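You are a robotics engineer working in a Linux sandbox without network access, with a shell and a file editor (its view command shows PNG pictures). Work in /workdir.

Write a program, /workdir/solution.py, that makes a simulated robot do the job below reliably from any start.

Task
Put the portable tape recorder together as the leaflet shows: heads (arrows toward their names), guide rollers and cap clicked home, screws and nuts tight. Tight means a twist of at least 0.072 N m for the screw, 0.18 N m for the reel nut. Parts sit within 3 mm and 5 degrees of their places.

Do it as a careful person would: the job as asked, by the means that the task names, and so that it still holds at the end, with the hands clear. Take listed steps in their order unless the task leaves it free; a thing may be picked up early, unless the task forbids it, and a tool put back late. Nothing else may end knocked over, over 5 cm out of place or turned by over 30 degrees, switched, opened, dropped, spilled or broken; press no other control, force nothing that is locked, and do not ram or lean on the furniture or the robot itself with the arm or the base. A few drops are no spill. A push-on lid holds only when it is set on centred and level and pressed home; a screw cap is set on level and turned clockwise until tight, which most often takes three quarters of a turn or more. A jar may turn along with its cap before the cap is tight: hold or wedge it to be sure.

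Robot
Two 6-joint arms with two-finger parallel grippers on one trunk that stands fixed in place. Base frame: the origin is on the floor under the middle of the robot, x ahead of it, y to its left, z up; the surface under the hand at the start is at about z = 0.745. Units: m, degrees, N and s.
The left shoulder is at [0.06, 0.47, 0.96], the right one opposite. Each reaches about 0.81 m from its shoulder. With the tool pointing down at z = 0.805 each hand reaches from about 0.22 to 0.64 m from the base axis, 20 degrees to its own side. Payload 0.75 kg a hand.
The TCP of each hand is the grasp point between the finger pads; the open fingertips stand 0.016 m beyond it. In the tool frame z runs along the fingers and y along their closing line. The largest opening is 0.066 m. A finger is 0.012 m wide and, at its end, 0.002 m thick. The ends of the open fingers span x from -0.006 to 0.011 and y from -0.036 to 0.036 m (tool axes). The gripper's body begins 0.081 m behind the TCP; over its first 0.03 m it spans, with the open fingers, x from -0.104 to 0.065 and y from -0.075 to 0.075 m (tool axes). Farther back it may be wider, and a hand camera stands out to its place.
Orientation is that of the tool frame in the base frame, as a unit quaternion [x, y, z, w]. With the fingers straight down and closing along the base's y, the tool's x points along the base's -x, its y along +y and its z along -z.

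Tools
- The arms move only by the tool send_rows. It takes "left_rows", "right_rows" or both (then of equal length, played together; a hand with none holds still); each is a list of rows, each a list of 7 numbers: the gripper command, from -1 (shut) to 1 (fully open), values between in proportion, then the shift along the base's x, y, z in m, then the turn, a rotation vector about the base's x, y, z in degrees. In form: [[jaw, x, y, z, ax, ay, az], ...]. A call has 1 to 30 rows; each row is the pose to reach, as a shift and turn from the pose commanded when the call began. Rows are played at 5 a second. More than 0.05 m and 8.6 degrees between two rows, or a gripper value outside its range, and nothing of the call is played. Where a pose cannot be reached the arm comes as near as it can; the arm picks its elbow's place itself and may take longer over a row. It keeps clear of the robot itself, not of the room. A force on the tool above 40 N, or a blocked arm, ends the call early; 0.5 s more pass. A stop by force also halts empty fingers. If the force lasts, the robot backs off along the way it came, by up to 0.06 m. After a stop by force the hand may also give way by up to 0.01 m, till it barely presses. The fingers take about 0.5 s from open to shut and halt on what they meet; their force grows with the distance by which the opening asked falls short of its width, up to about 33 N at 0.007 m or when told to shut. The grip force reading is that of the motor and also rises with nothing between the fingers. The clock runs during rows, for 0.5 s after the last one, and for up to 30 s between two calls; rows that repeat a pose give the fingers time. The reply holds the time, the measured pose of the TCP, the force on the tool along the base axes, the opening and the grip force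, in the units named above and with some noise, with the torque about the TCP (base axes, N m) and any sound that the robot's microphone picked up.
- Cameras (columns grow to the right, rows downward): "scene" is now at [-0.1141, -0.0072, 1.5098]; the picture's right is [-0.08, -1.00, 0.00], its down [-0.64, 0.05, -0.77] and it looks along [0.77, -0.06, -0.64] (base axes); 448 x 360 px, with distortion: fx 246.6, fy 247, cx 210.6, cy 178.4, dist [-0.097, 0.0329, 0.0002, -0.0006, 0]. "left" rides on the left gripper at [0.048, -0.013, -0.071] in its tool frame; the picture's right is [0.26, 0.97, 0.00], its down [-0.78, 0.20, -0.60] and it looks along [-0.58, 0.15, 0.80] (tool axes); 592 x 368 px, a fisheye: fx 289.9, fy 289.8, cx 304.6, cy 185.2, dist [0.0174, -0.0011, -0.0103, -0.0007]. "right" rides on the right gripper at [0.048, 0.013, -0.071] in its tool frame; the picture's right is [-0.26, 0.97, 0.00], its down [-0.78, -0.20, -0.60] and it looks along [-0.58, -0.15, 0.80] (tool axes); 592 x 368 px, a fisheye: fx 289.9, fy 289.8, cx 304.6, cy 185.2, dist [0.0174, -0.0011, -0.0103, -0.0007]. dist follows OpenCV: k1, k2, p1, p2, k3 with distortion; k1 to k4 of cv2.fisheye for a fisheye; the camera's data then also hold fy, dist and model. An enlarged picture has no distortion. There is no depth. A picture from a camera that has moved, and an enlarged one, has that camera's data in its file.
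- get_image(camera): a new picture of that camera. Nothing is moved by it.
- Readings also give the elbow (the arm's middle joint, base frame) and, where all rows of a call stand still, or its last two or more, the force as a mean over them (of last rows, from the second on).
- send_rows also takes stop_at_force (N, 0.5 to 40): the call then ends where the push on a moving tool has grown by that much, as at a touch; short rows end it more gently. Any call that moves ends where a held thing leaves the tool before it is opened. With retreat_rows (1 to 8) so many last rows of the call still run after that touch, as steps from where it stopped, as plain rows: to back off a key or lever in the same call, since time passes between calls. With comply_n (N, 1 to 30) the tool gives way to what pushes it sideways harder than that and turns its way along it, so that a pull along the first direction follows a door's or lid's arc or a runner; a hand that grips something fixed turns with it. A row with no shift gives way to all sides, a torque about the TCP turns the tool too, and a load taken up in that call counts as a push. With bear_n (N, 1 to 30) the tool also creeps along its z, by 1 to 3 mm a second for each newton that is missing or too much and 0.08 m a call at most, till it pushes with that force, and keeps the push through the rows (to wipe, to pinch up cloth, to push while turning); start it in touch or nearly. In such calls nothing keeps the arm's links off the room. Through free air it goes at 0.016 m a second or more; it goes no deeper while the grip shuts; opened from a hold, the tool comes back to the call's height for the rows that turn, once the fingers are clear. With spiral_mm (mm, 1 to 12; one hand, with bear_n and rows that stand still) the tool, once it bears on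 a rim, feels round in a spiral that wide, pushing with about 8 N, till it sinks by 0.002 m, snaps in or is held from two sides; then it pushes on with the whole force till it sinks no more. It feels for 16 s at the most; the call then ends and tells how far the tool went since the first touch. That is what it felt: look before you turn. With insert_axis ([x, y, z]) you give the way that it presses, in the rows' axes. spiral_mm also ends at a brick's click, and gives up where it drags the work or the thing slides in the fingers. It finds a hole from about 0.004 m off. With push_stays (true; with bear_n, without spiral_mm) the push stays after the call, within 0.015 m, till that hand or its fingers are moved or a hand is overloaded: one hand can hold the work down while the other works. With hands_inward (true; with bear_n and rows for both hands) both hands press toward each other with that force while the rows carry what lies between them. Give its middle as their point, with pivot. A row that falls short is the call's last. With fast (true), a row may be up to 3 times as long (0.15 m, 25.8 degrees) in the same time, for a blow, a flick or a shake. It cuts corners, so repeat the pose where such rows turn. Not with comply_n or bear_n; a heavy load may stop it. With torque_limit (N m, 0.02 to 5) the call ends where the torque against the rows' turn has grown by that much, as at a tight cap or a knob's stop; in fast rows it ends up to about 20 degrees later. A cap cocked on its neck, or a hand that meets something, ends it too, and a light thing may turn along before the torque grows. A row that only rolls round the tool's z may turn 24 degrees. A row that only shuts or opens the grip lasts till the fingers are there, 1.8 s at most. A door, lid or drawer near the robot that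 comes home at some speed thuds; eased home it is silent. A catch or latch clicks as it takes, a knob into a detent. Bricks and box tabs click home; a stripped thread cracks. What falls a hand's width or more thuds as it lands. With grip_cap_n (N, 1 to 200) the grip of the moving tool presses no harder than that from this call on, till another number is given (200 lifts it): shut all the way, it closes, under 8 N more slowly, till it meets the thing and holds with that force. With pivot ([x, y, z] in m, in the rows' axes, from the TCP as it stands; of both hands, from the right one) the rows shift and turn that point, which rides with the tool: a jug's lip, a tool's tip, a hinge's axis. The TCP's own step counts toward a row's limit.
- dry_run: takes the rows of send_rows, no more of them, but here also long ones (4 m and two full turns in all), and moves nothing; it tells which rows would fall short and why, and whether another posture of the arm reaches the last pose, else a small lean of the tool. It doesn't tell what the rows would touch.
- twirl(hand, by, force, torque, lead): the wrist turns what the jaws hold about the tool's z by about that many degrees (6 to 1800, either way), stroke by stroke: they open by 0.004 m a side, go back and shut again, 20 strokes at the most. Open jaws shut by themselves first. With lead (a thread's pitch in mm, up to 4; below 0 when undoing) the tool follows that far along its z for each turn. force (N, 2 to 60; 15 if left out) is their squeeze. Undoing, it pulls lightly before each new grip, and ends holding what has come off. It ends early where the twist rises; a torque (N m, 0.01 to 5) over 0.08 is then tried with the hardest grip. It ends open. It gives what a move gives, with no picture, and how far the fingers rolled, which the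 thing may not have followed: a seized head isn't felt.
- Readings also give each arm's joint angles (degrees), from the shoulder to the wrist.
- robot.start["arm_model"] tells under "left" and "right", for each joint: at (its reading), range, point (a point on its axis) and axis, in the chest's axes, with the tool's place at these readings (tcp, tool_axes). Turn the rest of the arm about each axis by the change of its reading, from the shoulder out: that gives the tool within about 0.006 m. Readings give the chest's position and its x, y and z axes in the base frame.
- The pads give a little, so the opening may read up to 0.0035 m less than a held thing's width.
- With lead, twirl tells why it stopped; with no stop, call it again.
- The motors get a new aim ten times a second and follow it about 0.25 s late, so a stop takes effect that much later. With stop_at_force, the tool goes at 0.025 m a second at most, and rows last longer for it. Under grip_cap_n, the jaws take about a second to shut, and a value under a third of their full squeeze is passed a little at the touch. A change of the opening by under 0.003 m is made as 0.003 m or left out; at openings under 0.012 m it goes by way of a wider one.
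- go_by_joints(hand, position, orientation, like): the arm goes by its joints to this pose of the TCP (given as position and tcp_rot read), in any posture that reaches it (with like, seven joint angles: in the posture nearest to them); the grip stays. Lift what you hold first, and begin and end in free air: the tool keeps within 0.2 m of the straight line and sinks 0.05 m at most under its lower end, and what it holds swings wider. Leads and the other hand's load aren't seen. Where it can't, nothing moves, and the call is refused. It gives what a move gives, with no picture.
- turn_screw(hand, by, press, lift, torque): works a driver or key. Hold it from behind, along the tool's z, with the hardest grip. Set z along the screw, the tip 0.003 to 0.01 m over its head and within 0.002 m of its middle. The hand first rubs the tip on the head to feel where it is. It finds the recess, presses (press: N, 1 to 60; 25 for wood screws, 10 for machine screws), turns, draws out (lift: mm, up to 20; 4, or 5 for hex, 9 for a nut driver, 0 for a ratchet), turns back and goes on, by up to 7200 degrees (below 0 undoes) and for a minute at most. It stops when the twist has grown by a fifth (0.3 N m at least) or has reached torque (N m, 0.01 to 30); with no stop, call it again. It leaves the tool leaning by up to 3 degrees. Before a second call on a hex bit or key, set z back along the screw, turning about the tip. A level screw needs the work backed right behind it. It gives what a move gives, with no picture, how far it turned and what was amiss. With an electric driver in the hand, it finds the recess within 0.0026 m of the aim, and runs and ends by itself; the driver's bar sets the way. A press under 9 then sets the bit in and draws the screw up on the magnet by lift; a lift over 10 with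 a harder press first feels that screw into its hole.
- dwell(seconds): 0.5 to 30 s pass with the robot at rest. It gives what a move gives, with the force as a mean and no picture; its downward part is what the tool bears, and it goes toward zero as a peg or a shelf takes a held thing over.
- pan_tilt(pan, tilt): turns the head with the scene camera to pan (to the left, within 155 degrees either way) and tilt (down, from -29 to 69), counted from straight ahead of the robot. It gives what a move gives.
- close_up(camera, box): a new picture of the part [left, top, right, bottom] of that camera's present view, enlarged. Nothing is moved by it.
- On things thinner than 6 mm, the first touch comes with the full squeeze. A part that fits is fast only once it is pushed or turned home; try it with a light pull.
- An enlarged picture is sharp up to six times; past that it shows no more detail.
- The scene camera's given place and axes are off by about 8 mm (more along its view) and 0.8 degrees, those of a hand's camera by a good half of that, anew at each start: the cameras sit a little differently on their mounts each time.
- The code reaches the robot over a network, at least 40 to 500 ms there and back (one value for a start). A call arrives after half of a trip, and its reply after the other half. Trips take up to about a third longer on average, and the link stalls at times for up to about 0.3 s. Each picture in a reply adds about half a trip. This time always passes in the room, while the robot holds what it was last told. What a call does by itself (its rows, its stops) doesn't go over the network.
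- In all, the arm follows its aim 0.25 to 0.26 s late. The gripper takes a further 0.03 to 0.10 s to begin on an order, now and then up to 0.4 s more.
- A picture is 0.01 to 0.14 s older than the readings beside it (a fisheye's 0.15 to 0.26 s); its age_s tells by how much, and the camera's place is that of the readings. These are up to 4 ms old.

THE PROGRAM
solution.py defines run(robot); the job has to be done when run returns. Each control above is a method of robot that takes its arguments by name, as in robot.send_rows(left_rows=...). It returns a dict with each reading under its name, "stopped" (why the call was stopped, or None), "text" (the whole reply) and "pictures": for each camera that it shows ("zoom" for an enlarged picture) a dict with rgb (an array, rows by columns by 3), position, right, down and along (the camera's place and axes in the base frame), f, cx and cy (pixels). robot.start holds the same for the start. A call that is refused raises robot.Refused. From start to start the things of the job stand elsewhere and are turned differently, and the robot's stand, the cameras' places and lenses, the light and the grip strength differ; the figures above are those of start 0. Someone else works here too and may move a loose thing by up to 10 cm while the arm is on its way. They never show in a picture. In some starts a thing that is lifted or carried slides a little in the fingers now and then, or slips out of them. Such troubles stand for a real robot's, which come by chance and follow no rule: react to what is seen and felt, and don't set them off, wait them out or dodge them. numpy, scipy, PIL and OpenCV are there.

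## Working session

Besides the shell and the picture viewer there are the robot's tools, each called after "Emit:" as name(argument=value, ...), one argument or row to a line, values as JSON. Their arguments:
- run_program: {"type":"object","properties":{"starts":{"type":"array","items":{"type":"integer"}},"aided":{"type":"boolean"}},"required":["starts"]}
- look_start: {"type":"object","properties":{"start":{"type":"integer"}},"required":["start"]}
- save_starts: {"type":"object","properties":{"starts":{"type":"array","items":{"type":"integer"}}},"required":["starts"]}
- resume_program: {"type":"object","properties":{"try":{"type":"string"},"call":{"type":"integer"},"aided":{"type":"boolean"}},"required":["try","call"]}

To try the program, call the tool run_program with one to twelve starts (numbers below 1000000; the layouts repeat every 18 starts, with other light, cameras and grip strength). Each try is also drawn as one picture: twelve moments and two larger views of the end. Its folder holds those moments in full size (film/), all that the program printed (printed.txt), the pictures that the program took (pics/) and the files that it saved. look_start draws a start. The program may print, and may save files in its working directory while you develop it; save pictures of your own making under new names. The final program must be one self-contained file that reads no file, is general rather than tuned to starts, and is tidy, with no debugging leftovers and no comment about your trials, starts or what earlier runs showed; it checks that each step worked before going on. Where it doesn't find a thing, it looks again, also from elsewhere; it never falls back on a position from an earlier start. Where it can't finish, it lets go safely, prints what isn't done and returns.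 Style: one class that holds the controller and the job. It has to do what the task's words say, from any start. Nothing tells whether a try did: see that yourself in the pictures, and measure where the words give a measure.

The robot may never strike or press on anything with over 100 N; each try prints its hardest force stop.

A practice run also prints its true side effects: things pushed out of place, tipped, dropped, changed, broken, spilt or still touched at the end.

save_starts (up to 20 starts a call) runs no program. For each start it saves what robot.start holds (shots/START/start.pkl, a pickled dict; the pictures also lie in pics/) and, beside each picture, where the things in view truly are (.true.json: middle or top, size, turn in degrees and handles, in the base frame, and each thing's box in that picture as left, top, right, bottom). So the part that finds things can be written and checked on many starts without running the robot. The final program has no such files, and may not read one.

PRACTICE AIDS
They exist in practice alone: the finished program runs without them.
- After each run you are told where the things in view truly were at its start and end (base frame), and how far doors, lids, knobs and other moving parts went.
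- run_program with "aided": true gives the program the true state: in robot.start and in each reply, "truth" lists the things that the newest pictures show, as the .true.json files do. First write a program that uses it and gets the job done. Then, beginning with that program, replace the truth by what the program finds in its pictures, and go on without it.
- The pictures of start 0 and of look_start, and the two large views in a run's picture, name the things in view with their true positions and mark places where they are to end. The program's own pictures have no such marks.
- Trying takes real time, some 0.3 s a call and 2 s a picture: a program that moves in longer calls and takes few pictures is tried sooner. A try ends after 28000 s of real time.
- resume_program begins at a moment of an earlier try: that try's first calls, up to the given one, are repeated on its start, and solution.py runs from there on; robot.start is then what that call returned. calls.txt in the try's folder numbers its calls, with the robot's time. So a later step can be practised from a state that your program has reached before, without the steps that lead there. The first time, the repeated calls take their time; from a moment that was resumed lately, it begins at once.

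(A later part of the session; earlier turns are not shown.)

Emit:
run_program(
  starts=[144,145,147,148,149,150,153,154,156,158,159,160],
)

```text
start 144: the program ran to its end; ended at 3049 s after 2076 calls; force stops 0; side effects: none; picture: runs/029_start144/film.png
truly, at the start (base frame, m): portable tape recorder middle [0.585, -0.114, 0.798], turned -91.0 degrees; head cover middle [0.429, -0.203, 0.762], turned -88.0 degrees; reel table middle [0.457, 0.185, 0.752], turned 179.0 degrees; empty reel middle [0.664, 0.161, 0.75], turned -63.0 degrees; reel table middle [0.496, -0.374, 0.752], turned -73.0 degrees; empty reel middle [0.632, -0.369, 0.75], turned 117.0 degrees; capstan sleeve middle [0.314, -0.44, 0.755], turned 68.0 degrees; pinch roller middle [0.343, -0.355, 0.753], turned 30.0 degrees; erase head middle [0.371, 0.275, 0.754], turned -96.0 degrees; record head middle [0.52, 0.16, 0.754], turned 148.0 degrees; playback head middle [0.435, 0.069, 0.754], turned -12.0 degrees; screw middle [0.378, 0.183, 0.748], turned 62.0 degrees; screw middle [0.407, -0.083, 0.748], turned 180.0 degrees; guide roller middle [0.405, 0.015, 0.754], turned 158.0 degrees; guide roller middle [0.427, -0.348, 0.754], turned -58.0 degrees; roller cap middle [0.391, 0.066, 0.751], turned 137.0 degrees
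truly, at the end (base frame, m): portable tape recorder middle [0.584, -0.114, 0.798], turned -91.0 degrees; head cover middle [0.529, -0.094, 0.832], turned -91.0 degrees; reel table middle [0.63, -0.187, 0.822], turned 149.0 degrees; empty reel middle [0.63, -0.187, 0.834], turned -121.0 degrees; reel table middle [0.632, -0.043, 0.822], turned -155.0 degrees; empty reel middle [0.632, -0.043, 0.834], turned 100.0 degrees; pinch roller middle [0.507, -0.197, 0.823], turned 130.0 degrees; erase head middle [0.53, -0.061, 0.829], turned -92.0 degrees; record head middle [0.53, -0.095, 0.829], turned -93.0 degrees; playback head middle [0.529, -0.129, 0.829], turned -91.0 degrees; screw middle [0.531, -0.031, 0.843], turned 159.0 degrees; screw middle [0.528, -0.159, 0.843], turned 158.0 degrees; guide roller middle [0.542, 0.013, 0.824], turned 119.0 degrees; guide roller middle [0.536, -0.239, 0.824], turned -99.0 degrees; roller cap middle [0.506, -0.197, 0.837], turned 106.0 degrees; reel nut middle [0.63, -0.187, 0.853], turned -62.0 degrees
reel nut: the reel nut is not tight yet
reel nut: the reel nut is not tight yet
reel nut: the reel nut is not tight yet
reel nut: the reel nut is not tight yet
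reel nut: the reel nut is not tight yet

start 145: the program ran to its end; ended at 2345 s after 1609 calls; force stops 0; side effects: none; picture: runs/029_start145/film.png
truly, at the start (base frame, m): portable tape recorder middle [0.547, 0.007, 0.798], turned -87.0 degrees; head cover middle [0.412, -0.23, 0.762], turned 168.0 degrees; reel table middle [0.411, 0.405, 0.752], turned 76.0 degrees; empty reel middle [0.565, 0.324, 0.75], turned 12.0 degrees; reel table middle [0.541, -0.206, 0.752], turned -150.0 degrees; empty reel middle [0.676, -0.302, 0.75], turned -98.0 degrees; capstan sleeve middle [0.319, -0.301, 0.755], turned -53.0 degrees; pinch roller middle [0.383, -0.325, 0.753], turned -74.0 degrees; erase head middle [0.483, 0.193, 0.754], turned 15.0 degrees; record head middle [0.34, 0.29, 0.754], turned 77.0 degrees; playback head middle [0.357, 0.34, 0.754], turned 113.0 degrees; screw middle [0.453, 0.334, 0.748], turned 4.0 degrees; screw middle [0.341, 0.126, 0.748], turned -107.0 degrees; guide roller middle [0.393, 0.116, 0.754], turned 151.0 degrees; guide roller middle [0.61, -0.191, 0.754], turned 69.0 degrees; roller cap middle [0.394, 0.208, 0.751], turned 76.0 degrees
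truly, at the end (base frame, m): portable tape recorder middle [0.547, 0.006, 0.798], turned -87.0 degrees; head cover middle [0.492, 0.021, 0.832], turned -87.0 degrees; reel table middle [0.59, 0.081, 0.822], turned 130.0 degrees; empty reel middle [0.59, 0.081, 0.834], turned -75.0 degrees; reel table middle [0.598, -0.063, 0.822], turned -170.0 degrees; empty reel middle [0.598, -0.063, 0.834], turned -105.0 degrees; capstan sleeve middle [0.501, -0.081, 0.825], turned -119.0 degrees; pinch roller middle [0.477, -0.083, 0.823], turned 20.0 degrees; erase head middle [0.489, 0.055, 0.829], turned -87.0 degrees; record head middle [0.491, 0.021, 0.829], turned -87.0 degrees; playback head middle [0.493, -0.013, 0.829], turned -87.0 degrees; screw middle [0.495, -0.043, 0.843], turned 77.0 degrees; guide roller middle [0.495, 0.13, 0.824], turned 90.0 degrees; guide roller middle [0.51, -0.122, 0.824], turned 112.0 degrees; roller cap middle [0.476, -0.083, 0.837], turned -180.0 degrees; reel nut middle [0.59, 0.081, 0.847], turned -150.0 degrees

start 147: the program ran to its end; ended at 2925 s after 1809 calls; force stops 1, the hardest at 40 N; side effects: none; picture: runs/029_start147/film.png
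truly, at the start (base frame, m): portable tape recorder middle [0.54, -0.064, 0.798], turned -81.0 degrees; head cover middle [0.352, -0.135, 0.762], turned -88.0 degrees; reel table middle [0.298, 0.276, 0.752], turned 22.0 degrees; empty reel middle [0.569, 0.286, 0.75], turned -170.0 degrees; reel table middle [0.438, -0.37, 0.752], turned 110.0 degrees; empty reel middle [0.573, -0.343, 0.75], turned -79.0 degrees; capstan sleeve middle [0.319, -0.297, 0.755], turned 143.0 degrees; pinch roller middle [0.452, -0.298, 0.753], turned 30.0 degrees; erase head middle [0.446, 0.317, 0.754], turned -68.0 degrees; record head middle [0.381, 0.134, 0.754], turned 155.0 degrees; playback head middle [0.274, 0.196, 0.754], turned 132.0 degrees; screw middle [0.344, 0.12, 0.748], turned -67.0 degrees; screw middle [0.311, -0.373, 0.749], turned -17.0 degrees; guide roller middle [0.343, 0.2, 0.754], turned -24.0 degrees; guide roller middle [0.351, -0.38, 0.754], turned 100.0 degrees; roller cap middle [0.402, 0.357, 0.751], turned -77.0 degrees
truly, at the end (base frame, m): portable tape recorder middle [0.541, -0.064, 0.798], turned -81.0 degrees; head cover middle [0.485, -0.055, 0.832], turned -82.0 degrees; reel table middle [0.577, 0.014, 0.822], turned 110.0 degrees; empty reel middle [0.577, 0.015, 0.834], turned -117.0 degrees; reel table middle [0.598, -0.128, 0.822], turned -153.0 degrees; empty reel middle [0.598, -0.128, 0.834], turned 50.0 degrees; capstan sleeve middle [0.502, -0.156, 0.825], turned 111.0 degrees; pinch roller middle [0.479, -0.159, 0.823], turned 99.0 degrees; erase head middle [0.479, -0.021, 0.829], turned -81.0 degrees; record head middle [0.484, -0.054, 0.829], turned -81.0 degrees; playback head middle [0.489, -0.088, 0.829], turned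 -82.0 degrees; screw middle [0.474, 0.009, 0.843], turned 95.0 degrees; screw middle [0.494, -0.118, 0.843], turned -128.0 degrees; guide roller middle [0.478, 0.054, 0.824], turned 34.0 degrees; guide roller middle [0.516, -0.195, 0.824], turned 142.0 degrees; roller cap middle [0.479, -0.159, 0.837], turned 51.0 degrees
guide roller: the guide roller is not where it was
reel nut: the reel nut is not tight yet
reel nut: the reel nut is not tight yet

start 148: the program ran to its end; ended at 1526 s after 935 calls; force stops 0; side effects: rec deck is still touched; picture: runs/029_start148/film.png
truly, at the start (base frame, m): portable tape recorder middle [0.644, -0.066, 0.798], turned 75.0 degrees; head cover middle [0.453, -0.207, 0.762], turned -88.0 degrees; reel table middle [0.562, 0.248, 0.752], turned 114.0 degrees; empty reel middle [0.717, 0.219, 0.75], turned 85.0 degrees; reel table middle [0.549, -0.4, 0.752], turned 109.0 degrees; empty reel middle [0.697, -0.355, 0.75], turned 35.0 degrees; capstan sleeve middle [0.376, -0.42, 0.755], turned 152.0 degrees; pinch roller middle [0.453, -0.323, 0.753], turned 15.0 degrees; erase head middle [0.458, 0.038, 0.754], turned 47.0 degrees; record head middle [0.351, -0.063, 0.754], turned 45.0 degrees; playback head middle [0.482, 0.223, 0.754], turned 89.0 degrees; screw middle [0.417, 0.252, 0.748], turned 167.0 degrees; screw middle [0.42, -0.411, 0.748], turned -108.0 degrees; guide roller middle [0.583, 0.325, 0.754], turned 110.0 degrees; guide roller middle [0.572, -0.308, 0.754], turned 85.0 degrees; roller cap middle [0.456, -0.098, 0.751], turned -36.0 degrees
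truly, at the end (base frame, m): portable tape recorder middle [0.537, -0.051, 0.798], turned 82.0 degrees; head cover middle [0.583, -0.076, 0.832], turned 85.0 degrees; reel table middle [0.562, 0.248, 0.752], turned 114.0 degrees; empty reel middle [0.717, 0.219, 0.75], turned 85.0 degrees; reel table middle [0.549, -0.4, 0.752], turned 109.0 degrees; empty reel middle [0.697, -0.355, 0.75], turned 35.0 degrees; capstan sleeve middle [0.376, -0.42, 0.755], turned 152.0 degrees; pinch roller middle [0.453, -0.323, 0.753], turned 15.0 degrees; erase head middle [0.584, -0.11, 0.829], turned 82.0 degrees; record head middle [0.588, -0.077, 0.829], turned 81.0 degrees; playback head middle [0.593, -0.043, 0.829], turned 82.0 degrees; screw middle [0.586, 0.025, 0.818], turned 164.0 degrees; screw middle [0.579, -0.14, 0.848], turned -117.0 degrees; guide roller middle [0.583, 0.325, 0.754], turned 110.0 degrees; guide roller middle [0.572, -0.308, 0.754], turned 85.0 degrees; roller cap middle [0.409, -0.301, 0.751], turned -56.0 degrees
erase head: stopped in row 1 (right hand): the held thing left the tool; the commanded pose is now the measured one
screw: the screw does not show on its place
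screw: there is no way to bring the screw to its place
screw: there is no way to bring the screw to its place
screw: the screw is not where it was
screw: the screw is not between the fingers

start 149: the program ran to its end; ended at 2553 s after 1682 calls; force stops 0; side effects: none; picture: runs/029_start149/film.png
truly, at the start (base frame, m): portable tape recorder middle [0.515, 0.05, 0.798], turned -90.0 degrees; head cover middle [0.36, -0.007, 0.762], turned -89.0 degrees; reel table middle [0.393, 0.313, 0.752], turned 175.0 degrees; empty reel middle [0.682, 0.363, 0.75], turned -66.0 degrees; reel table middle [0.356, -0.251, 0.752], turned 171.0 degrees; empty reel middle [0.549, -0.207, 0.75], turned 145.0 degrees; capstan sleeve middle [0.342, -0.138, 0.755], turned 36.0 degrees; pinch roller middle [0.43, -0.186, 0.753], turned 171.0 degrees; erase head middle [0.328, 0.106, 0.754], turned -154.0 degrees; record head middle [0.515, 0.281, 0.754], turned 165.0 degrees; playback head middle [0.427, 0.46, 0.754], turned -93.0 degrees; screw middle [0.351, -0.105, 0.748], turned -116.0 degrees; screw middle [0.298, 0.059, 0.748], turned -85.0 degrees; guide roller middle [0.493, 0.45, 0.754], turned 150.0 degrees; guide roller middle [0.263, -0.291, 0.754], turned -76.0 degrees; roller cap middle [0.245, -0.04, 0.751], turned 43.0 degrees
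truly, at the end (base frame, m): portable tape recorder middle [0.514, 0.05, 0.798], turned -90.0 degrees; head cover middle [0.459, 0.068, 0.832], turned -90.0 degrees; reel table middle [0.562, 0.122, 0.822], turned 106.0 degrees; empty reel middle [0.562, 0.122, 0.834], turned -99.0 degrees; reel table middle [0.562, -0.022, 0.822], turned -99.0 degrees; empty reel middle [0.562, -0.022, 0.834], turned 81.0 degrees; capstan sleeve middle [0.463, -0.035, 0.825], turned 96.0 degrees; pinch roller middle [0.439, -0.035, 0.823], turned 121.0 degrees; erase head middle [0.46, 0.102, 0.829], turned -90.0 degrees; record head middle [0.46, 0.068, 0.829], turned -90.0 degrees; screw middle [0.46, 0.004, 0.843], turned -36.0 degrees; screw middle [0.46, 0.132, 0.843], turned -158.0 degrees; guide roller middle [0.47, 0.176, 0.824], turned 113.0 degrees; guide roller middle [0.47, -0.076, 0.824], turned 13.0 degrees; roller cap middle [0.439, -0.035, 0.837], turned -77.0 degrees; reel nut middle [0.562, 0.122, 0.847], turned 156.0 degrees
reel nut: the reel nut is not tight yet
reel nut: the reel nut is not tight yet

start 150: the program ran to its end; ended at 2742 s after 1811 calls; force stops 0; side effects: none; picture: runs/029_start150/film.png
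truly, at the start (base frame, m): portable tape recorder middle [0.59, -0.037, 0.798], turned -92.0 degrees; head cover middle [0.394, -0.112, 0.762], turned -94.0 degrees; reel table middle [0.476, 0.232, 0.752], turned 15.0 degrees; empty reel middle [0.639, 0.263, 0.75], turned -51.0 degrees; reel table middle [0.408, -0.303, 0.752], turned -143.0 degrees; empty reel middle [0.6, -0.301, 0.75], turned 16.0 degrees; capstan sleeve middle [0.298, 0.041, 0.755], turned -81.0 degrees; pinch roller middle [0.433, 0.066, 0.753], turned 6.0 degrees; erase head middle [0.449, 0.012, 0.754], turned 16.0 degrees; record head middle [0.407, 0.255, 0.754], turned -123.0 degrees; playback head middle [0.396, 0.201, 0.754], turned 162.0 degrees; screw middle [0.298, -0.003, 0.748], turned 159.0 degrees; screw middle [0.305, 0.08, 0.748], turned 131.0 degrees; guide roller middle [0.438, 0.115, 0.754], turned -75.0 degrees; guide roller middle [0.455, -0.381, 0.754], turned -174.0 degrees; roller cap middle [0.347, 0.374, 0.751], turned -36.0 degrees
truly, at the end (base frame, m): portable tape recorder middle [0.59, -0.037, 0.798], turned -92.0 degrees; head cover middle [0.536, -0.017, 0.832], turned -92.0 degrees; reel table middle [0.64, 0.033, 0.822], turned 86.0 degrees; empty reel middle [0.64, 0.034, 0.834], turned -71.0 degrees; reel table middle [0.635, -0.111, 0.822], turned -67.0 degrees; empty reel middle [0.635, -0.11, 0.834], turned -40.0 degrees; capstan sleeve middle [0.536, -0.12, 0.825], turned -167.0 degrees; pinch roller middle [0.512, -0.119, 0.823], turned -57.0 degrees; erase head middle [0.537, 0.017, 0.829], turned -93.0 degrees; record head middle [0.536, -0.017, 0.829], turned -93.0 degrees; playback head middle [0.535, -0.051, 0.829], turned -92.0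 degrees; screw middle [0.538, 0.047, 0.843], turned -172.0 degrees; screw middle [0.534, -0.081, 0.843], turned -109.0 degrees; guide roller middle [0.55, 0.091, 0.824], turned -116.0 degrees; guide roller middle [0.541, -0.161, 0.824], turned -101.0 degrees; roller cap middle [0.512, -0.119, 0.837], turned 78.0 degrees
screw: the screw is not between the fingers

start 153: the program ran to its end; ended at 2365 s after 1635 calls; force stops 1, the hardest at 40 N; side effects: none; picture: runs/029_start153/film.png
truly, at the start (base frame, m): portable tape recorder middle [0.564, -0.054, 0.798], turned -85.0 degrees; head cover middle [0.384, -0.116, 0.762], turned 98.0 degrees; reel table middle [0.42, 0.221, 0.752], turned 86.0 degrees; empty reel middle [0.58, 0.269, 0.75], turned 50.0 degrees; reel table middle [0.369, -0.324, 0.752], turned 5.0 degrees; empty reel middle [0.574, -0.293, 0.75], turned -92.0 degrees; capstan sleeve middle [0.466, -0.3, 0.755], turned 108.0 degrees; pinch roller middle [0.457, -0.354, 0.753], turned -90.0 degrees; erase head middle [0.35, 0.048, 0.754], turned 20.0 degrees; record head middle [0.295, 0.316, 0.754], turned -117.0 degrees; playback head middle [0.362, 0.17, 0.754], turned 96.0 degrees; screw middle [0.34, 0.23, 0.748], turned -167.0 degrees; screw middle [0.243, -0.106, 0.748], turned -176.0 degrees; guide roller middle [0.375, 0.318, 0.754], turned 103.0 degrees; guide roller middle [0.285, -0.291, 0.754], turned 14.0 degrees; roller cap middle [0.394, 0.065, 0.751], turned -49.0 degrees
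truly, at the end (base frame, m): portable tape recorder middle [0.564, -0.054, 0.798], turned -86.0 degrees; head cover middle [0.509, -0.041, 0.832], turned -86.0 degrees; reel table middle [0.606, 0.021, 0.822], turned 1.0 degrees; empty reel middle [0.606, 0.022, 0.834], turned 117.0 degrees; reel table middle [0.617, -0.122, 0.822], turned -60.0 degrees; empty reel middle [0.617, -0.123, 0.834], turned -138.0 degrees; capstan sleeve middle [0.52, -0.143, 0.825], turned -138.0 degrees; pinch roller middle [0.496, -0.144, 0.823], turned -14.0 degrees; erase head middle [0.506, -0.007, 0.829], turned -86.0 degrees; record head middle [0.509, -0.04, 0.829], turned -85.0 degrees; playback head middle [0.511, -0.074, 0.829], turned -86.0 degrees; screw middle [0.504, 0.023, 0.843], turned 128.0 degrees; screw middle [0.514, -0.104, 0.843], turned -61.0 degrees; guide roller middle [0.51, 0.068, 0.824], turned 160.0 degrees; guide roller middle [0.53, -0.183, 0.824], turned -46.0 degrees; roller cap middle [0.496, -0.145, 0.837], turned -114.0 degrees

start 154: the program ran to its end; ended at 484 s after 209 calls; force stops 0; side effects: none; picture: runs/029_start154/film.png
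truly, at the start (base frame, m): portable tape recorder middle [0.665, 0.1, 0.798], turned -94.0 degrees; head cover middle [0.494, 0.085, 0.762], turned -95.0 degrees; reel table middle [0.433, 0.452, 0.752], turned 173.0 degrees; empty reel middle [0.666, 0.346, 0.75], turned -172.0 degrees; reel table middle [0.406, -0.169, 0.752], turned 11.0 degrees; empty reel middle [0.602, -0.146, 0.75], turned -81.0 degrees; capstan sleeve middle [0.667, -0.24, 0.755], turned -87.0 degrees; pinch roller middle [0.469, -0.036, 0.753], turned 30.0 degrees; erase head middle [0.345, 0.035, 0.754], turned -72.0 degrees; record head middle [0.445, 0.287, 0.754], turned -139.0 degrees; playback head middle [0.346, 0.363, 0.754], turned 81.0 degrees; screw middle [0.39, 0.4, 0.749], turned 157.0 degrees; screw middle [0.499, 0.354, 0.748], turned -88.0 degrees; guide roller middle [0.451, 0.362, 0.754], turned -114.0 degrees; guide roller middle [0.483, -0.21, 0.754], turned 155.0 degrees; roller cap middle [0.644, 0.471, 0.751], turned 159.0 degrees
truly, at the end (base frame, m): portable tape recorder middle [0.615, 0.088, 0.798], turned -94.0 degrees; head cover middle [0.549, 0.433, 0.762], turned 45.0 degrees; reel table middle [0.433, 0.452, 0.752], turned 173.0 degrees; empty reel middle [0.666, 0.346, 0.75], turned -172.0 degrees; reel table middle [0.406, -0.169, 0.752], turned 11.0 degrees; empty reel middle [0.602, -0.146, 0.75], turned -81.0 degrees; capstan sleeve middle [0.667, -0.24, 0.755], turned -87.0 degrees; pinch roller middle [0.454, -0.122, 0.753], turned 85.0 degrees; erase head middle [0.345, 0.035, 0.754], turned -72.0 degrees; record head middle [0.445, 0.287, 0.754], turned -139.0 degrees; playback head middle [0.346, 0.363, 0.754], turned 81.0 degrees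; screw middle [0.39, 0.4, 0.749], turned 157.0 degrees; screw middle [0.499, 0.354, 0.748], turned -88.0 degrees; guide roller middle [0.451, 0.362, 0.754], turned -114.0 degrees; guide roller middle [0.483, -0.21, 0.754], turned 155.0 degrees; roller cap middle [0.644, 0.471, 0.751], turned 159.0 degrees
erase head: need at least one array to concatenate
erase head: need at least one array to concatenate
erase head: need at least one array to concatenate
erase head: need at least one array to concatenate
erase head: need at least one array to concatenate

start 156: the program ran to its end; ended at 1043 s after 766 calls; force stops 0; side effects: none; picture: runs/029_start156/film.png
truly, at the start (base frame, m): portable tape recorder middle [0.578, -0.031, 0.798], turned -77.0 degrees; head cover middle [0.396, -0.124, 0.762], turned -83.0 degrees; reel table middle [0.428, 0.201, 0.752], turned 4.0 degrees; empty reel middle [0.724, 0.251, 0.75], turned 135.0 degrees; reel table middle [0.319, -0.313, 0.752], turned 57.0 degrees; empty reel middle [0.636, -0.323, 0.75], turned 78.0 degrees; capstan sleeve middle [0.527, -0.38, 0.755], turned -68.0 degrees; pinch roller middle [0.445, -0.293, 0.753], turned -102.0 degrees; erase head middle [0.301, 0.146, 0.754], turned -102.0 degrees; record head middle [0.398, 0.074, 0.754], turned -66.0 degrees; playback head middle [0.404, 0.353, 0.754], turned 134.0 degrees; guide roller middle [0.559, 0.255, 0.754], turned -107.0 degrees; guide roller middle [0.39, -0.327, 0.754], turned 2.0 degrees; roller cap middle [0.391, 0.007, 0.751], turned 116.0 degrees; reel nut middle [0.36, 0.221, 0.752], turned 3.0 degrees; reel nut middle [0.453, -0.378, 0.752], turned 86.0 degrees
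truly, at the end (base frame, m): portable tape recorder middle [0.578, -0.031, 0.798], turned -77.0 degrees; head cover middle [0.522, -0.026, 0.832], turned -77.0 degrees; reel table middle [0.428, 0.201, 0.752], turned 4.0 degrees; empty reel middle [0.724, 0.251, 0.75], turned 135.0 degrees; reel table middle [0.319, -0.313, 0.752], turned 57.0 degrees; empty reel middle [0.636, -0.323, 0.75], turned 78.0 degrees; capstan sleeve middle [0.527, -0.38, 0.755], turned -68.0 degrees; pinch roller middle [0.445, -0.293, 0.753], turned -102.0 degrees; erase head middle [0.513, 0.007, 0.829], turned -75.0 degrees; record head middle [0.521, -0.026, 0.829], turned -77.0 degrees; playback head middle [0.528, -0.059, 0.829], turned -77.0 degrees; screw middle [0.461, -0.113, 0.748], turned 140.0 degrees; guide roller middle [0.559, 0.255, 0.754], turned -107.0 degrees; guide roller middle [0.39, -0.327, 0.754], turned 2.0 degrees; roller cap middle [0.391, 0.007, 0.751], turned 116.0 degrees; reel nut middle [0.36, 0.221, 0.752], turned 3.0 degrees
screw: the screw does not show on its place
screw: the screw is not between the fingers
screw: the screw does not show on its place
screw: the screw is not between the fingers
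screw: the screw does not show on its place

start 158: the program ran to its end; ended at 432 s after 181 calls; force stops 0; side effects: none; picture: runs/029_start158/film.png
truly, at the start (base frame, m): portable tape recorder middle [0.58, 0.069, 0.798], turned -93.0 degrees; head cover middle [0.422, 0.006, 0.762], turned -88.0 degrees; reel table middle [0.35, 0.343, 0.752], turned 0.0 degrees; empty reel middle [0.645, 0.419, 0.75], turned -89.0 degrees; reel table middle [0.536, -0.231, 0.752], turned 159.0 degrees; empty reel middle [0.687, -0.254, 0.75], turned -49.0 degrees; capstan sleeve middle [0.312, -0.251, 0.755], turned 118.0 degrees; pinch roller middle [0.461, -0.266, 0.753], turned 125.0 degrees; erase head middle [0.313, 0.175, 0.759], turned 177.0 degrees; record head middle [0.503, 0.315, 0.754], turned -163.0 degrees; playback head middle [0.465, 0.401, 0.754], turned -57.0 degrees; screw middle [0.409, 0.16, 0.748], turned -162.0 degrees; screw middle [0.504, 0.399, 0.748], turned 173.0 degrees; guide roller middle [0.416, 0.116, 0.754], turned 152.0 degrees; guide roller middle [0.403, -0.199, 0.754], turned 58.0 degrees; roller cap middle [0.386, 0.264, 0.751], turned 111.0 degrees
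truly, at the end (base frame, m): portable tape recorder middle [0.58, 0.069, 0.798], turned -93.0 degrees; head cover middle [0.422, 0.006, 0.762], turned -88.0 degrees; reel table middle [0.35, 0.343, 0.752], turned 0.0 degrees; empty reel middle [0.645, 0.419, 0.75], turned -89.0 degrees; reel table middle [0.536, -0.231, 0.752], turned 159.0 degrees; empty reel middle [0.687, -0.254, 0.75], turned -49.0 degrees; capstan sleeve middle [0.312, -0.251, 0.755], turned 118.0 degrees; pinch roller middle [0.461, -0.266, 0.753], turned 125.0 degrees; erase head middle [0.313, 0.175, 0.759], turned 177.0 degrees; record head middle [0.503, 0.315, 0.754], turned -163.0 degrees; playback head middle [0.465, 0.401, 0.754], turned -57.0 degrees; screw middle [0.409, 0.16, 0.748], turned -162.0 degrees; screw middle [0.504, 0.399, 0.748], turned 173.0 degrees; guide roller middle [0.416, 0.116, 0.754], turned 152.0 degrees; guide roller middle [0.403, -0.199, 0.754], turned 58.0 degrees; roller cap middle [0.386, 0.264, 0.751], turned 111.0 degrees
erase head: the erase head is not where it was
erase head: the erase head is not where it was
erase head: the erase head is nowhere to be seen
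erase head: the erase head is nowhere to be seen
erase head: the erase head is nowhere to be seen

start 159: the program ran to its end; ended at 2248 s after 1591 calls; force stops 0; side effects: none; picture: runs/029_start159/film.png
truly, at the start (base frame, m): portable tape recorder middle [0.529, 0.069, 0.798], turned -91.0 degrees; head cover middle [0.354, 0.112, 0.762], turned 102.0 degrees; reel table middle [0.288, 0.439, 0.752], turned -109.0 degrees; empty reel middle [0.589, 0.384, 0.75], turned -79.0 degrees; reel table middle [0.409, -0.218, 0.752], turned 178.0 degrees; empty reel middle [0.606, -0.199, 0.75], turned -11.0 degrees; capstan sleeve middle [0.249, -0.102, 0.755], turned -26.0 degrees; pinch roller middle [0.476, -0.165, 0.753], turned 30.0 degrees; erase head middle [0.37, 0.359, 0.754], turned 20.0 degrees; record head middle [0.476, 0.274, 0.754], turned -158.0 degrees; playback head middle [0.262, 0.137, 0.758], turned 168.0 degrees; screw middle [0.364, -0.059, 0.749], turned -4.0 degrees; screw middle [0.355, -0.143, 0.748], turned 174.0 degrees; guide roller middle [0.297, 0.341, 0.754], turned 38.0 degrees; guide roller middle [0.285, -0.268, 0.754], turned -50.0 degrees; roller cap middle [0.479, -0.116, 0.751], turned 57.0 degrees
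truly, at the end (base frame, m): portable tape recorder middle [0.528, 0.069, 0.798], turned -91.0 degrees; head cover middle [0.473, 0.088, 0.832], turned -91.0 degrees; reel table middle [0.577, 0.14, 0.822], turned -28.0 degrees; empty reel middle [0.577, 0.141, 0.834], turned -88.0 degrees; reel table middle [0.575, -0.003, 0.822], turned -93.0 degrees; empty reel middle [0.575, -0.003, 0.834], turned -19.0 degrees; capstan sleeve middle [0.476, -0.015, 0.825], turned -149.0 degrees; pinch roller middle [0.452, -0.014, 0.823], turned 68.0 degrees; erase head middle [0.474, 0.122, 0.829], turned -90.0 degrees; record head middle [0.474, 0.088, 0.829], turned -91.0 degrees; playback head middle [0.473, 0.054, 0.829], turned -90.0 degrees; screw middle [0.475, 0.152, 0.843], turned -137.0 degrees; screw middle [0.473, 0.024, 0.843], turned 170.0 degrees; guide roller middle [0.485, 0.196, 0.824], turned -22.0 degrees; guide roller middle [0.482, -0.056, 0.824], turned 101.0 degrees; reel nut middle [0.576, 0.141, 0.847], turned -57.0 degrees

start 160: the program ran to its end; ended at 726 s after 467 calls; force stops 0; side effects: none; picture: runs/029_start160/film.png
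truly, at the start (base frame, m): portable tape recorder middle [0.51, -0.068, 0.798], turned -90.0 degrees; head cover middle [0.35, -0.161, 0.762], turned -100.0 degrees; reel table middle [0.409, 0.288, 0.752], turned -106.0 degrees; empty reel middle [0.566, 0.212, 0.75], turned -79.0 degrees; reel table middle [0.374, -0.349, 0.752], turned 84.0 degrees; empty reel middle [0.509, -0.322, 0.75], turned -91.0 degrees; capstan sleeve middle [0.441, -0.411, 0.755], turned -25.0 degrees; pinch roller middle [0.289, -0.356, 0.753], turned 156.0 degrees; erase head middle [0.456, 0.135, 0.754], turned 95.0 degrees; record head middle [0.412, 0.15, 0.754], turned 0.0 degrees; playback head middle [0.331, 0.271, 0.754], turned 175.0 degrees; screw middle [0.312, -0.281, 0.749], turned -4.0 degrees; screw middle [0.338, 0.016, 0.748], turned 132.0 degrees; guide roller middle [0.342, -0.028, 0.754], turned 99.0 degrees; guide roller middle [0.371, -0.284, 0.754], turned -109.0 degrees; roller cap middle [0.258, 0.243, 0.751], turned -174.0 degrees
truly, at the end (base frame, m): portable tape recorder middle [0.51, -0.068, 0.798], turned -90.0 degrees; head cover middle [0.456, -0.05, 0.832], turned -90.0 degrees; reel table middle [0.409, 0.288, 0.752], turned -106.0 degrees; empty reel middle [0.566, 0.212, 0.75], turned -79.0 degrees; reel table middle [0.374, -0.349, 0.752], turned 84.0 degrees; empty reel middle [0.509, -0.322, 0.75], turned -91.0 degrees; capstan sleeve middle [0.441, -0.411, 0.755], turned -25.0 degrees; pinch roller middle [0.289, -0.356, 0.753], turned 156.0 degrees; erase head middle [0.455, -0.016, 0.829], turned -90.0 degrees; record head middle [0.455, -0.05, 0.829], turned -90.0 degrees; playback head middle [0.456, -0.084, 0.829], turned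 -90.0 degrees; screw middle [0.456, -0.114, 0.848], turned -92.0 degrees; screw middle [0.455, 0.014, 0.848], turned -179.0 degrees; guide roller middle [0.342, -0.028, 0.754], turned 99.0 degrees; guide roller middle [0.371, -0.284, 0.754], turned -109.0 degrees; roller cap middle [0.258, 0.243, 0.751], turned -174.0 degrees
screw: the screw cannot be gripped on its place
screw: the screw cannot be gripped on its place
screw: the screw cannot be gripped on its place
screw: the screw cannot be gripped on its place
screw: the screw cannot be gripped on its place
```

```bash
cd /workdir/runs; for s in 029_start*; do echo "== $s $(grep END $s/log.txt)"; grep '=====' $s/log.txt | awk '{k=$(NF-1) substr($NF,1,1); if(k!=p){printf "%s:%s ",k,$1}; p=k}'; echo; done
```

```text
== 029_start144   3048 END 15 done; mishaps 5 cpu 229.63 MB 310
0i:82 0f:193 1i:193 1f:328 2i:328 2f:410 3i:410 3f:495 4i:495 5i:578 4f:672 5f:977 6i:1160 6f:1210 7i:1210 7f:1267 8i:1267 8f:1343 9i:1343 9f:1420 10i:1420 10f:1477 11i:1477 11f:1536 12i:1536 12f:1668 13i:1668 13f:1725 14i:1725 14f:1836 15i:1836 16i:1913 15f:2044 
== 029_start145   2345 END 17 done; mishaps 0 cpu 172.03 MB 313
0i:78 0f:208 1i:208 1f:301 2i:301 2f:409 3i:409 3f:475 4i:475 5i:535 4f:623 5f:839 6i:1069 6f:1114 7i:1114 7f:1158 8i:1158 8f:1228 9i:1228 9f:1292 10i:1292 10f:1365 11i:1365 11f:1433 12i:1433 12f:1504 13i:1504 13f:1559 14i:1559 14f:1615 15i:1615 16i:1682 15f:1791 16f:2072 
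== 029_start147   2925 END 17 done; mishaps 3 cpu 197.82 MB 311
0i:86 0f:234 1i:234 1f:368 2i:368 2f:490 3i:490 3f:558 4i:558 5i:629 4f:691 5f:940 6i:1121 6f:1184 7i:1184 7f:1246 8i:1246 8f:1370 9i:1370 9f:1450 10i:1450 10f:1534 11i:1534 11f:1620 12i:1620 12f:1697 13i:1697 13f:1758 14i:1758 14f:1815 15i:1815 16i:1896 15f:1966 16f:2610 
== 029_start148   1526 END 4 done; mishaps 6 cpu 307.83 MB 340
0i:76 0f:620 1i:620 1f:800 2i:825 2f:1045 3i:1045 3f:1131 4i:1131 5i:1199 
== 029_start149   2553 END 17 done; mishaps 2 cpu 186.86 MB 312
0i:79 0f:255 1i:255 1f:366 2i:366 2f:491 3i:491 3f:582 4i:582 5i:640 4f:729 5f:914 6i:1166 6f:1222 7i:1222 7f:1268 8i:1268 8f:1332 9i:1332 9f:1391 10i:1391 10f:1454 11i:1454 11f:1513 12i:1513 12f:1577 13i:1577 13f:1643 14i:1643 14f:1714 15i:1714 16i:1773 15f:1829 16f:2251 
== 029_start150   2742 END 17 done; mishaps 1 cpu 190.26 MB 311
0i:79 0f:210 1i:210 1f:312 2i:312 2f:419 3i:419 3f:505 4i:505 5i:559 4f:638 5f:903 6i:1231 6f:1302 7i:1302 7f:1365 8i:1365 8f:1466 9i:1466 9f:1536 10i:1536 10f:1601 11i:1601 11f:1672 12i:1672 12f:1731 13i:1731 13f:1788 14i:1788 14f:1849 15i:1849 16i:1918 15f:1985 16f:2423 
== 029_start153   2365 END 17 done; mishaps 0 cpu 168.13 MB 291
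0i:81 0f:208 1i:208 1f:316 2i:316 2f:421 3i:421 3f:491 4i:491 5i:550 4f:622 5f:886 6i:1123 6f:1170 7i:1170 7f:1232 8i:1232 8f:1278 9i:1278 9f:1363 10i:1363 10f:1429 11i:1429 11f:1496 12i:1496 12f:1556 13i:1556 13f:1606 14i:1606 14f:1660 15i:1660 16i:1734 15f:1784 16f:2080 
== 029_start154    335 END 0 done; mishaps 5 cpu 313.65 MB 351
0i:99 
== 029_start156   1043 END 5 done; mishaps 5 cpu 140.02 MB 327
0i:74 0f:209 1i:232 1f:298 2i:298 2f:411 3i:411 3f:486 4i:486 5i:582 4f:695 5f:909 
== 029_start158    432 END 0 done; mishaps 5 cpu 197.93 MB 349
0i:78 
== 029_start159   2248 END 17 done; mishaps 0 cpu 159.75 MB 310
0i:73 0f:227 1i:257 1f:363 2i:363 2f:493 3i:493 3f:595 4i:595 5i:640 4f:724 5f:891 6i:1103 6f:1164 7i:1164 7f:1207 8i:1207 8f:1270 9i:1270 9f:1322 10i:1322 10f:1384 11i:1384 11f:1445 12i:1445 12f:1509 13i:1509 13f:1563 14i:1563 14f:1618 15i:1618 16i:1681 15f:1747 16f:1954 
== 029_start160    676 END 4 done; mishaps 5 cpu 134.28 MB 312
0i:89 0f:250 1i:250 1f:378 2i:378 2f:483 3i:483 3f:557 4i:557 5i:616 4f:668 
```

```bash
cd /workdir/runs; awk '/===== reel nut 15 insert/{f=1} f' 029_start144/log.txt | grep -v 'look\|rec True\|settle\|state at\|creep' | cut -c1-150 | awk '/wind/{printf "%s(%s) ",$3,$(NF-5); next} {print}' | head -70
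```

```text
  1836 ===== reel nut 15 insert
  1836 TAKE reel nut right lean 50 cost 2.72 rise 0.0 last True end [633.  -41.7 839.6] 59 0 tilts 50 50 cpu 134.86
  1848   rest reel nut True 0.59 0.69 moved [ 2.1 -1.2  0.6] at [ 450.9 -437.8  752.9] tilt 0.1
  1864   second 0.66 [-1.6  0.4  0.6  0.1  1.2 -0. ]
  1866   grip 0 -> 25.4 32.7
  1876   held 0.75 grip at [ 2.7  0.1 10. ] slid [-0.01  0.15  0.03] [ 0.  -0.6  0.4] gap 25.4
  1882   held 0.75 grip at [2.7 0.2 9.9] slid [ 0.03  0.02 -0.07] [-0.  -0.1  0.1] gap 25.4
  1902     slide 3 push 0 [-0.4  2.  10.7] 0.4 F [ 1. -2.  4.]
  1906     slide 17 push 3 [ 1.9 -0.8  6.3] 0.5 F [1. 1. 4.]
  1909     swing 8 push 4 [ 0.8 -2.   5.4] 1.4 F [ 0. -4.  3.]
  1910   grip 35.5 -> 35.3 0.1
  1913   MEASURE reel nut True 0.77 [ 0.1 -0.5  5.9] yaw -0.73 tilt 1.11 truth []
  1913 ===== reel nut 16 insert
  1913 TAKE reel nut left lean 10 cost 2.95 rise 0.0 last False end [410.   0. 745.] -60 0 tilts 10 10 cpu 141.44
  1926   rest reel nut False 0.81 0.8 moved [ 3.3 -0.   2.2] at [583.9 285.5 754.2] tilt 179.87
  1926 TAKE reel nut left lean -135 cost 6.96 rise 0.9 last False end [391.2 173.2 758. ] -135 90 tilts 45 45 cpu 143.4
  1932   rest reel nut False 0.81 0.64 moved [-1.  -1.1 -2.7] at [582.9 284.4 751.5] tilt 0.18
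  1932 TAKE reel nut left lean 10 cost 2.95 rise 0.0 last False end [410.   0. 745.] -60 0 tilts 10 10 cpu 145.23
  1939   rest reel nut True 0.83 0.67 moved [ 0.6  1.2 -1.3] at [583.5 285.6 750.2] tilt 0.19
  1955   second 0.48 [-0.3  0.3 -0.2  0.   0.1 -0.1]
  1956   grip 0 -> 25.4 33.0
  1962   held 0.63 grip at [2.9 0.2 9.4] slid [ 0.18  0.2  -0.81] [0.5 4.  0.2] gap 25.4
  1970   grip 35.5 -> 35.3 0.0
  1972 TAKE reel nut right lean 30 cost 0.43 rise 0.0 last True end [ 629.8 -185.6  839.7] -131 0 tilts 30 30 cpu 147.31
  1984   rest reel nut True 0.84 0.74 moved [ 0.8 -3.  -1.4] at [410.8  -3.  751. ] tilt 0.05
  2009   second 0.52 [-0.4 -0.4 -0.2 -0.   0.3  0.4]
  2010   grip 0 -> 25.7 33.1
  2017   held 0.67 grip at [ 5.4 -0.1 11.1] slid [ 0.2 -0.1 -1.3] [-0.9  2.4  0.5] gap 25.7
  2022   held 0.64 grip at [ 5.4 -0.1 11. ] slid [ 0.05  0.02 -0.05] [-0.1  0.   0.1] gap 25.7
  2038     slide 3 push 0 [0.1 0.2 6.4] 0.2 F [-8. -5.  8.]
  2040     swing 8 push 4 [ 0.5 -0.5  6.1] 0.8 F [-7. -4.  6.]
  2042   grip 35.5 -> 35.7 0.0
  2044   MEASURE reel nut True 0.56 [ 0.  -0.5  5.3] yaw 0.98 tilt 2.26 truth []
  2044 ===== reel nut 15 finish
  2044 STROKE right -60 cost 5.74 tilt 49.93
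  2051   MEASURE reel nut True 0.77 [ 0.6 -0.1  5.9] yaw -1.95 tilt 1.4 truth []
  2059   grip 0 -> 25.4 32.5
0.100(h) 0.057(h) 0.097(h) 0.104(h)   2084   MEASURE reel nut True 0.79 [ 0.8 -0.2  5.2] yaw -0.46 tilt 0.17 truth []
0.070(h) 0.074(h) 0.063(h) 0.087(h)   2116   MEASURE reel nut True 0.83 [ 0.8 -0.2  4.6] yaw -1.96 tilt 0.22 truth []
0.062(h) 0.088(h) 0.103(h) 0.088(h)   2145   MEASURE reel nut True 0.76 [ 0.8 -0.2  3.8] yaw 1.1 tilt 0.32 truth []
0.114(h) 0.098(h) 0.127(h) 0.111(h)   2180   MEASURE reel nut True 0.84 [ 0.8 -0.2  3.2] yaw -2.09 tilt 0.37 truth []
0.096(h) 0.080(h) 0.073(h) 0.095(h)   2210   MEASURE reel nut True 0.82 [ 0.8 -0.2  2.5] yaw -1.94 tilt 0.2 truth []
0.131(h) 0.099(h) 0.105(h) 0.084(h)   2238   MEASURE reel nut True 0.81 [ 0.8 -0.2  1.8] yaw 0.14 tilt 0.39 truth []
0.103(1.63) 0.102(h) 0.106(h) 0.097(h)   2271   MEASURE reel nut True 0.82 [ 0.8 -0.2  1.1] yaw -1.86 tilt 0.33 truth []
0.135(0.97) 0.134(h) 0.099(h) 0.079(h)   2302   MEASURE reel nut True 0.78 [ 0.8 -0.2  0.6] yaw -2.4 tilt 0.27 truth []
0.119(h) 0.083(h) 0.127(h) 0.080(h)   2336   MEASURE reel nut True 0.85 [ 0.7 -0.1  0.3] yaw 0.09 tilt 0.37 truth []
0.383(h) 0.188(h) 0.199(h) 0.215(h)   2365   MEASURE reel nut True 0.82 [ 0.7 -0.2  0.1] yaw 0.77 tilt 0.3 truth []
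0.211(h) 0.230(h) 0.247(h) 0.209(h)   2396   MEASURE reel nut True 0.81 [0.7 0.  0.1] yaw 0.62 tilt 0.33 truth []
0.255(h)   2402   grip 35.5 -> 35.7 0.1
  2404   MEASURE reel nut True 0.72 [-0.1 -0.1 -0.2] yaw -0.05 tilt 1.46 truth []
  2404 MISHAP reel nut: the reel nut is not tight yet
  2404    in ['run', 'advance', 'tighten']
  2406   grip 45.7 -> 45.6 0.1
  2412 overview [1920  693] -> v154
  2412   spot 0.65 [ 587.3 -107.4  822.1] -91.34
  2412   things 0.74 block:1.52 scver:1.16
  2412 SURVEY 19 rec [ 589.4 -113.1  814.7] -91.11 err [-1.   0.5 -0.6  3.2  1.1  2.2] [ 0.7  0.1 -0.2 -1.5  0.1 -4.1] [ 4.7 -6.3  0.2 -0.  -0.1  0.2]
  2412 ===== reel nut 15 finish
  2412 STROKE right -60 cost 5.71 tilt 49.93
  2427   MEASURE reel nut True 0.77 [ 0.6 -0.1  0.3] yaw -0.44 tilt 0.92 truth []
  2436   grip 0 -> 25.7 32.9
0.240(h) 0.231(h) 0.307(h) 0.135(h)   2467   MEASURE reel nut True 0.83 [ 0.7 -0.1  0.2] yaw -1.09 tilt 0.44 truth []
0.201(h) 0.187(h) 0.102(h) 0.165(h)   2499   MEASURE reel nut True 0.82 [ 0.6 -0.1 -0. ] yaw 0.56 tilt 0.6 truth []
0.122(h) 0.168(h) 0.183(h) 0.122(h)   2528   MEASURE reel nut True 0.82 [ 0.7 -0.1  0.1] yaw 0.37 tilt 0.42 truth []
0.123(h) 0.116(h) 0.199(h) 0.113(h)   2560   MEASURE reel nut True 0.82 [ 0.7 -0.1  0.1] yaw 1.06 tilt 0.48 truth []
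0.181(h)   2566   grip 35.5 -> 35.7 0.0
  2568   MEASURE reel nut True 0.77 [ 0.  -0.6  0.1] yaw -2.1 tilt 0.89 truth []
  2568 MISHAP reel nut: the reel nut is not tight yet
  2568    in ['run', 'advance', 'tighten']
  2571   grip 45.7 -> 45.6 0.0
```

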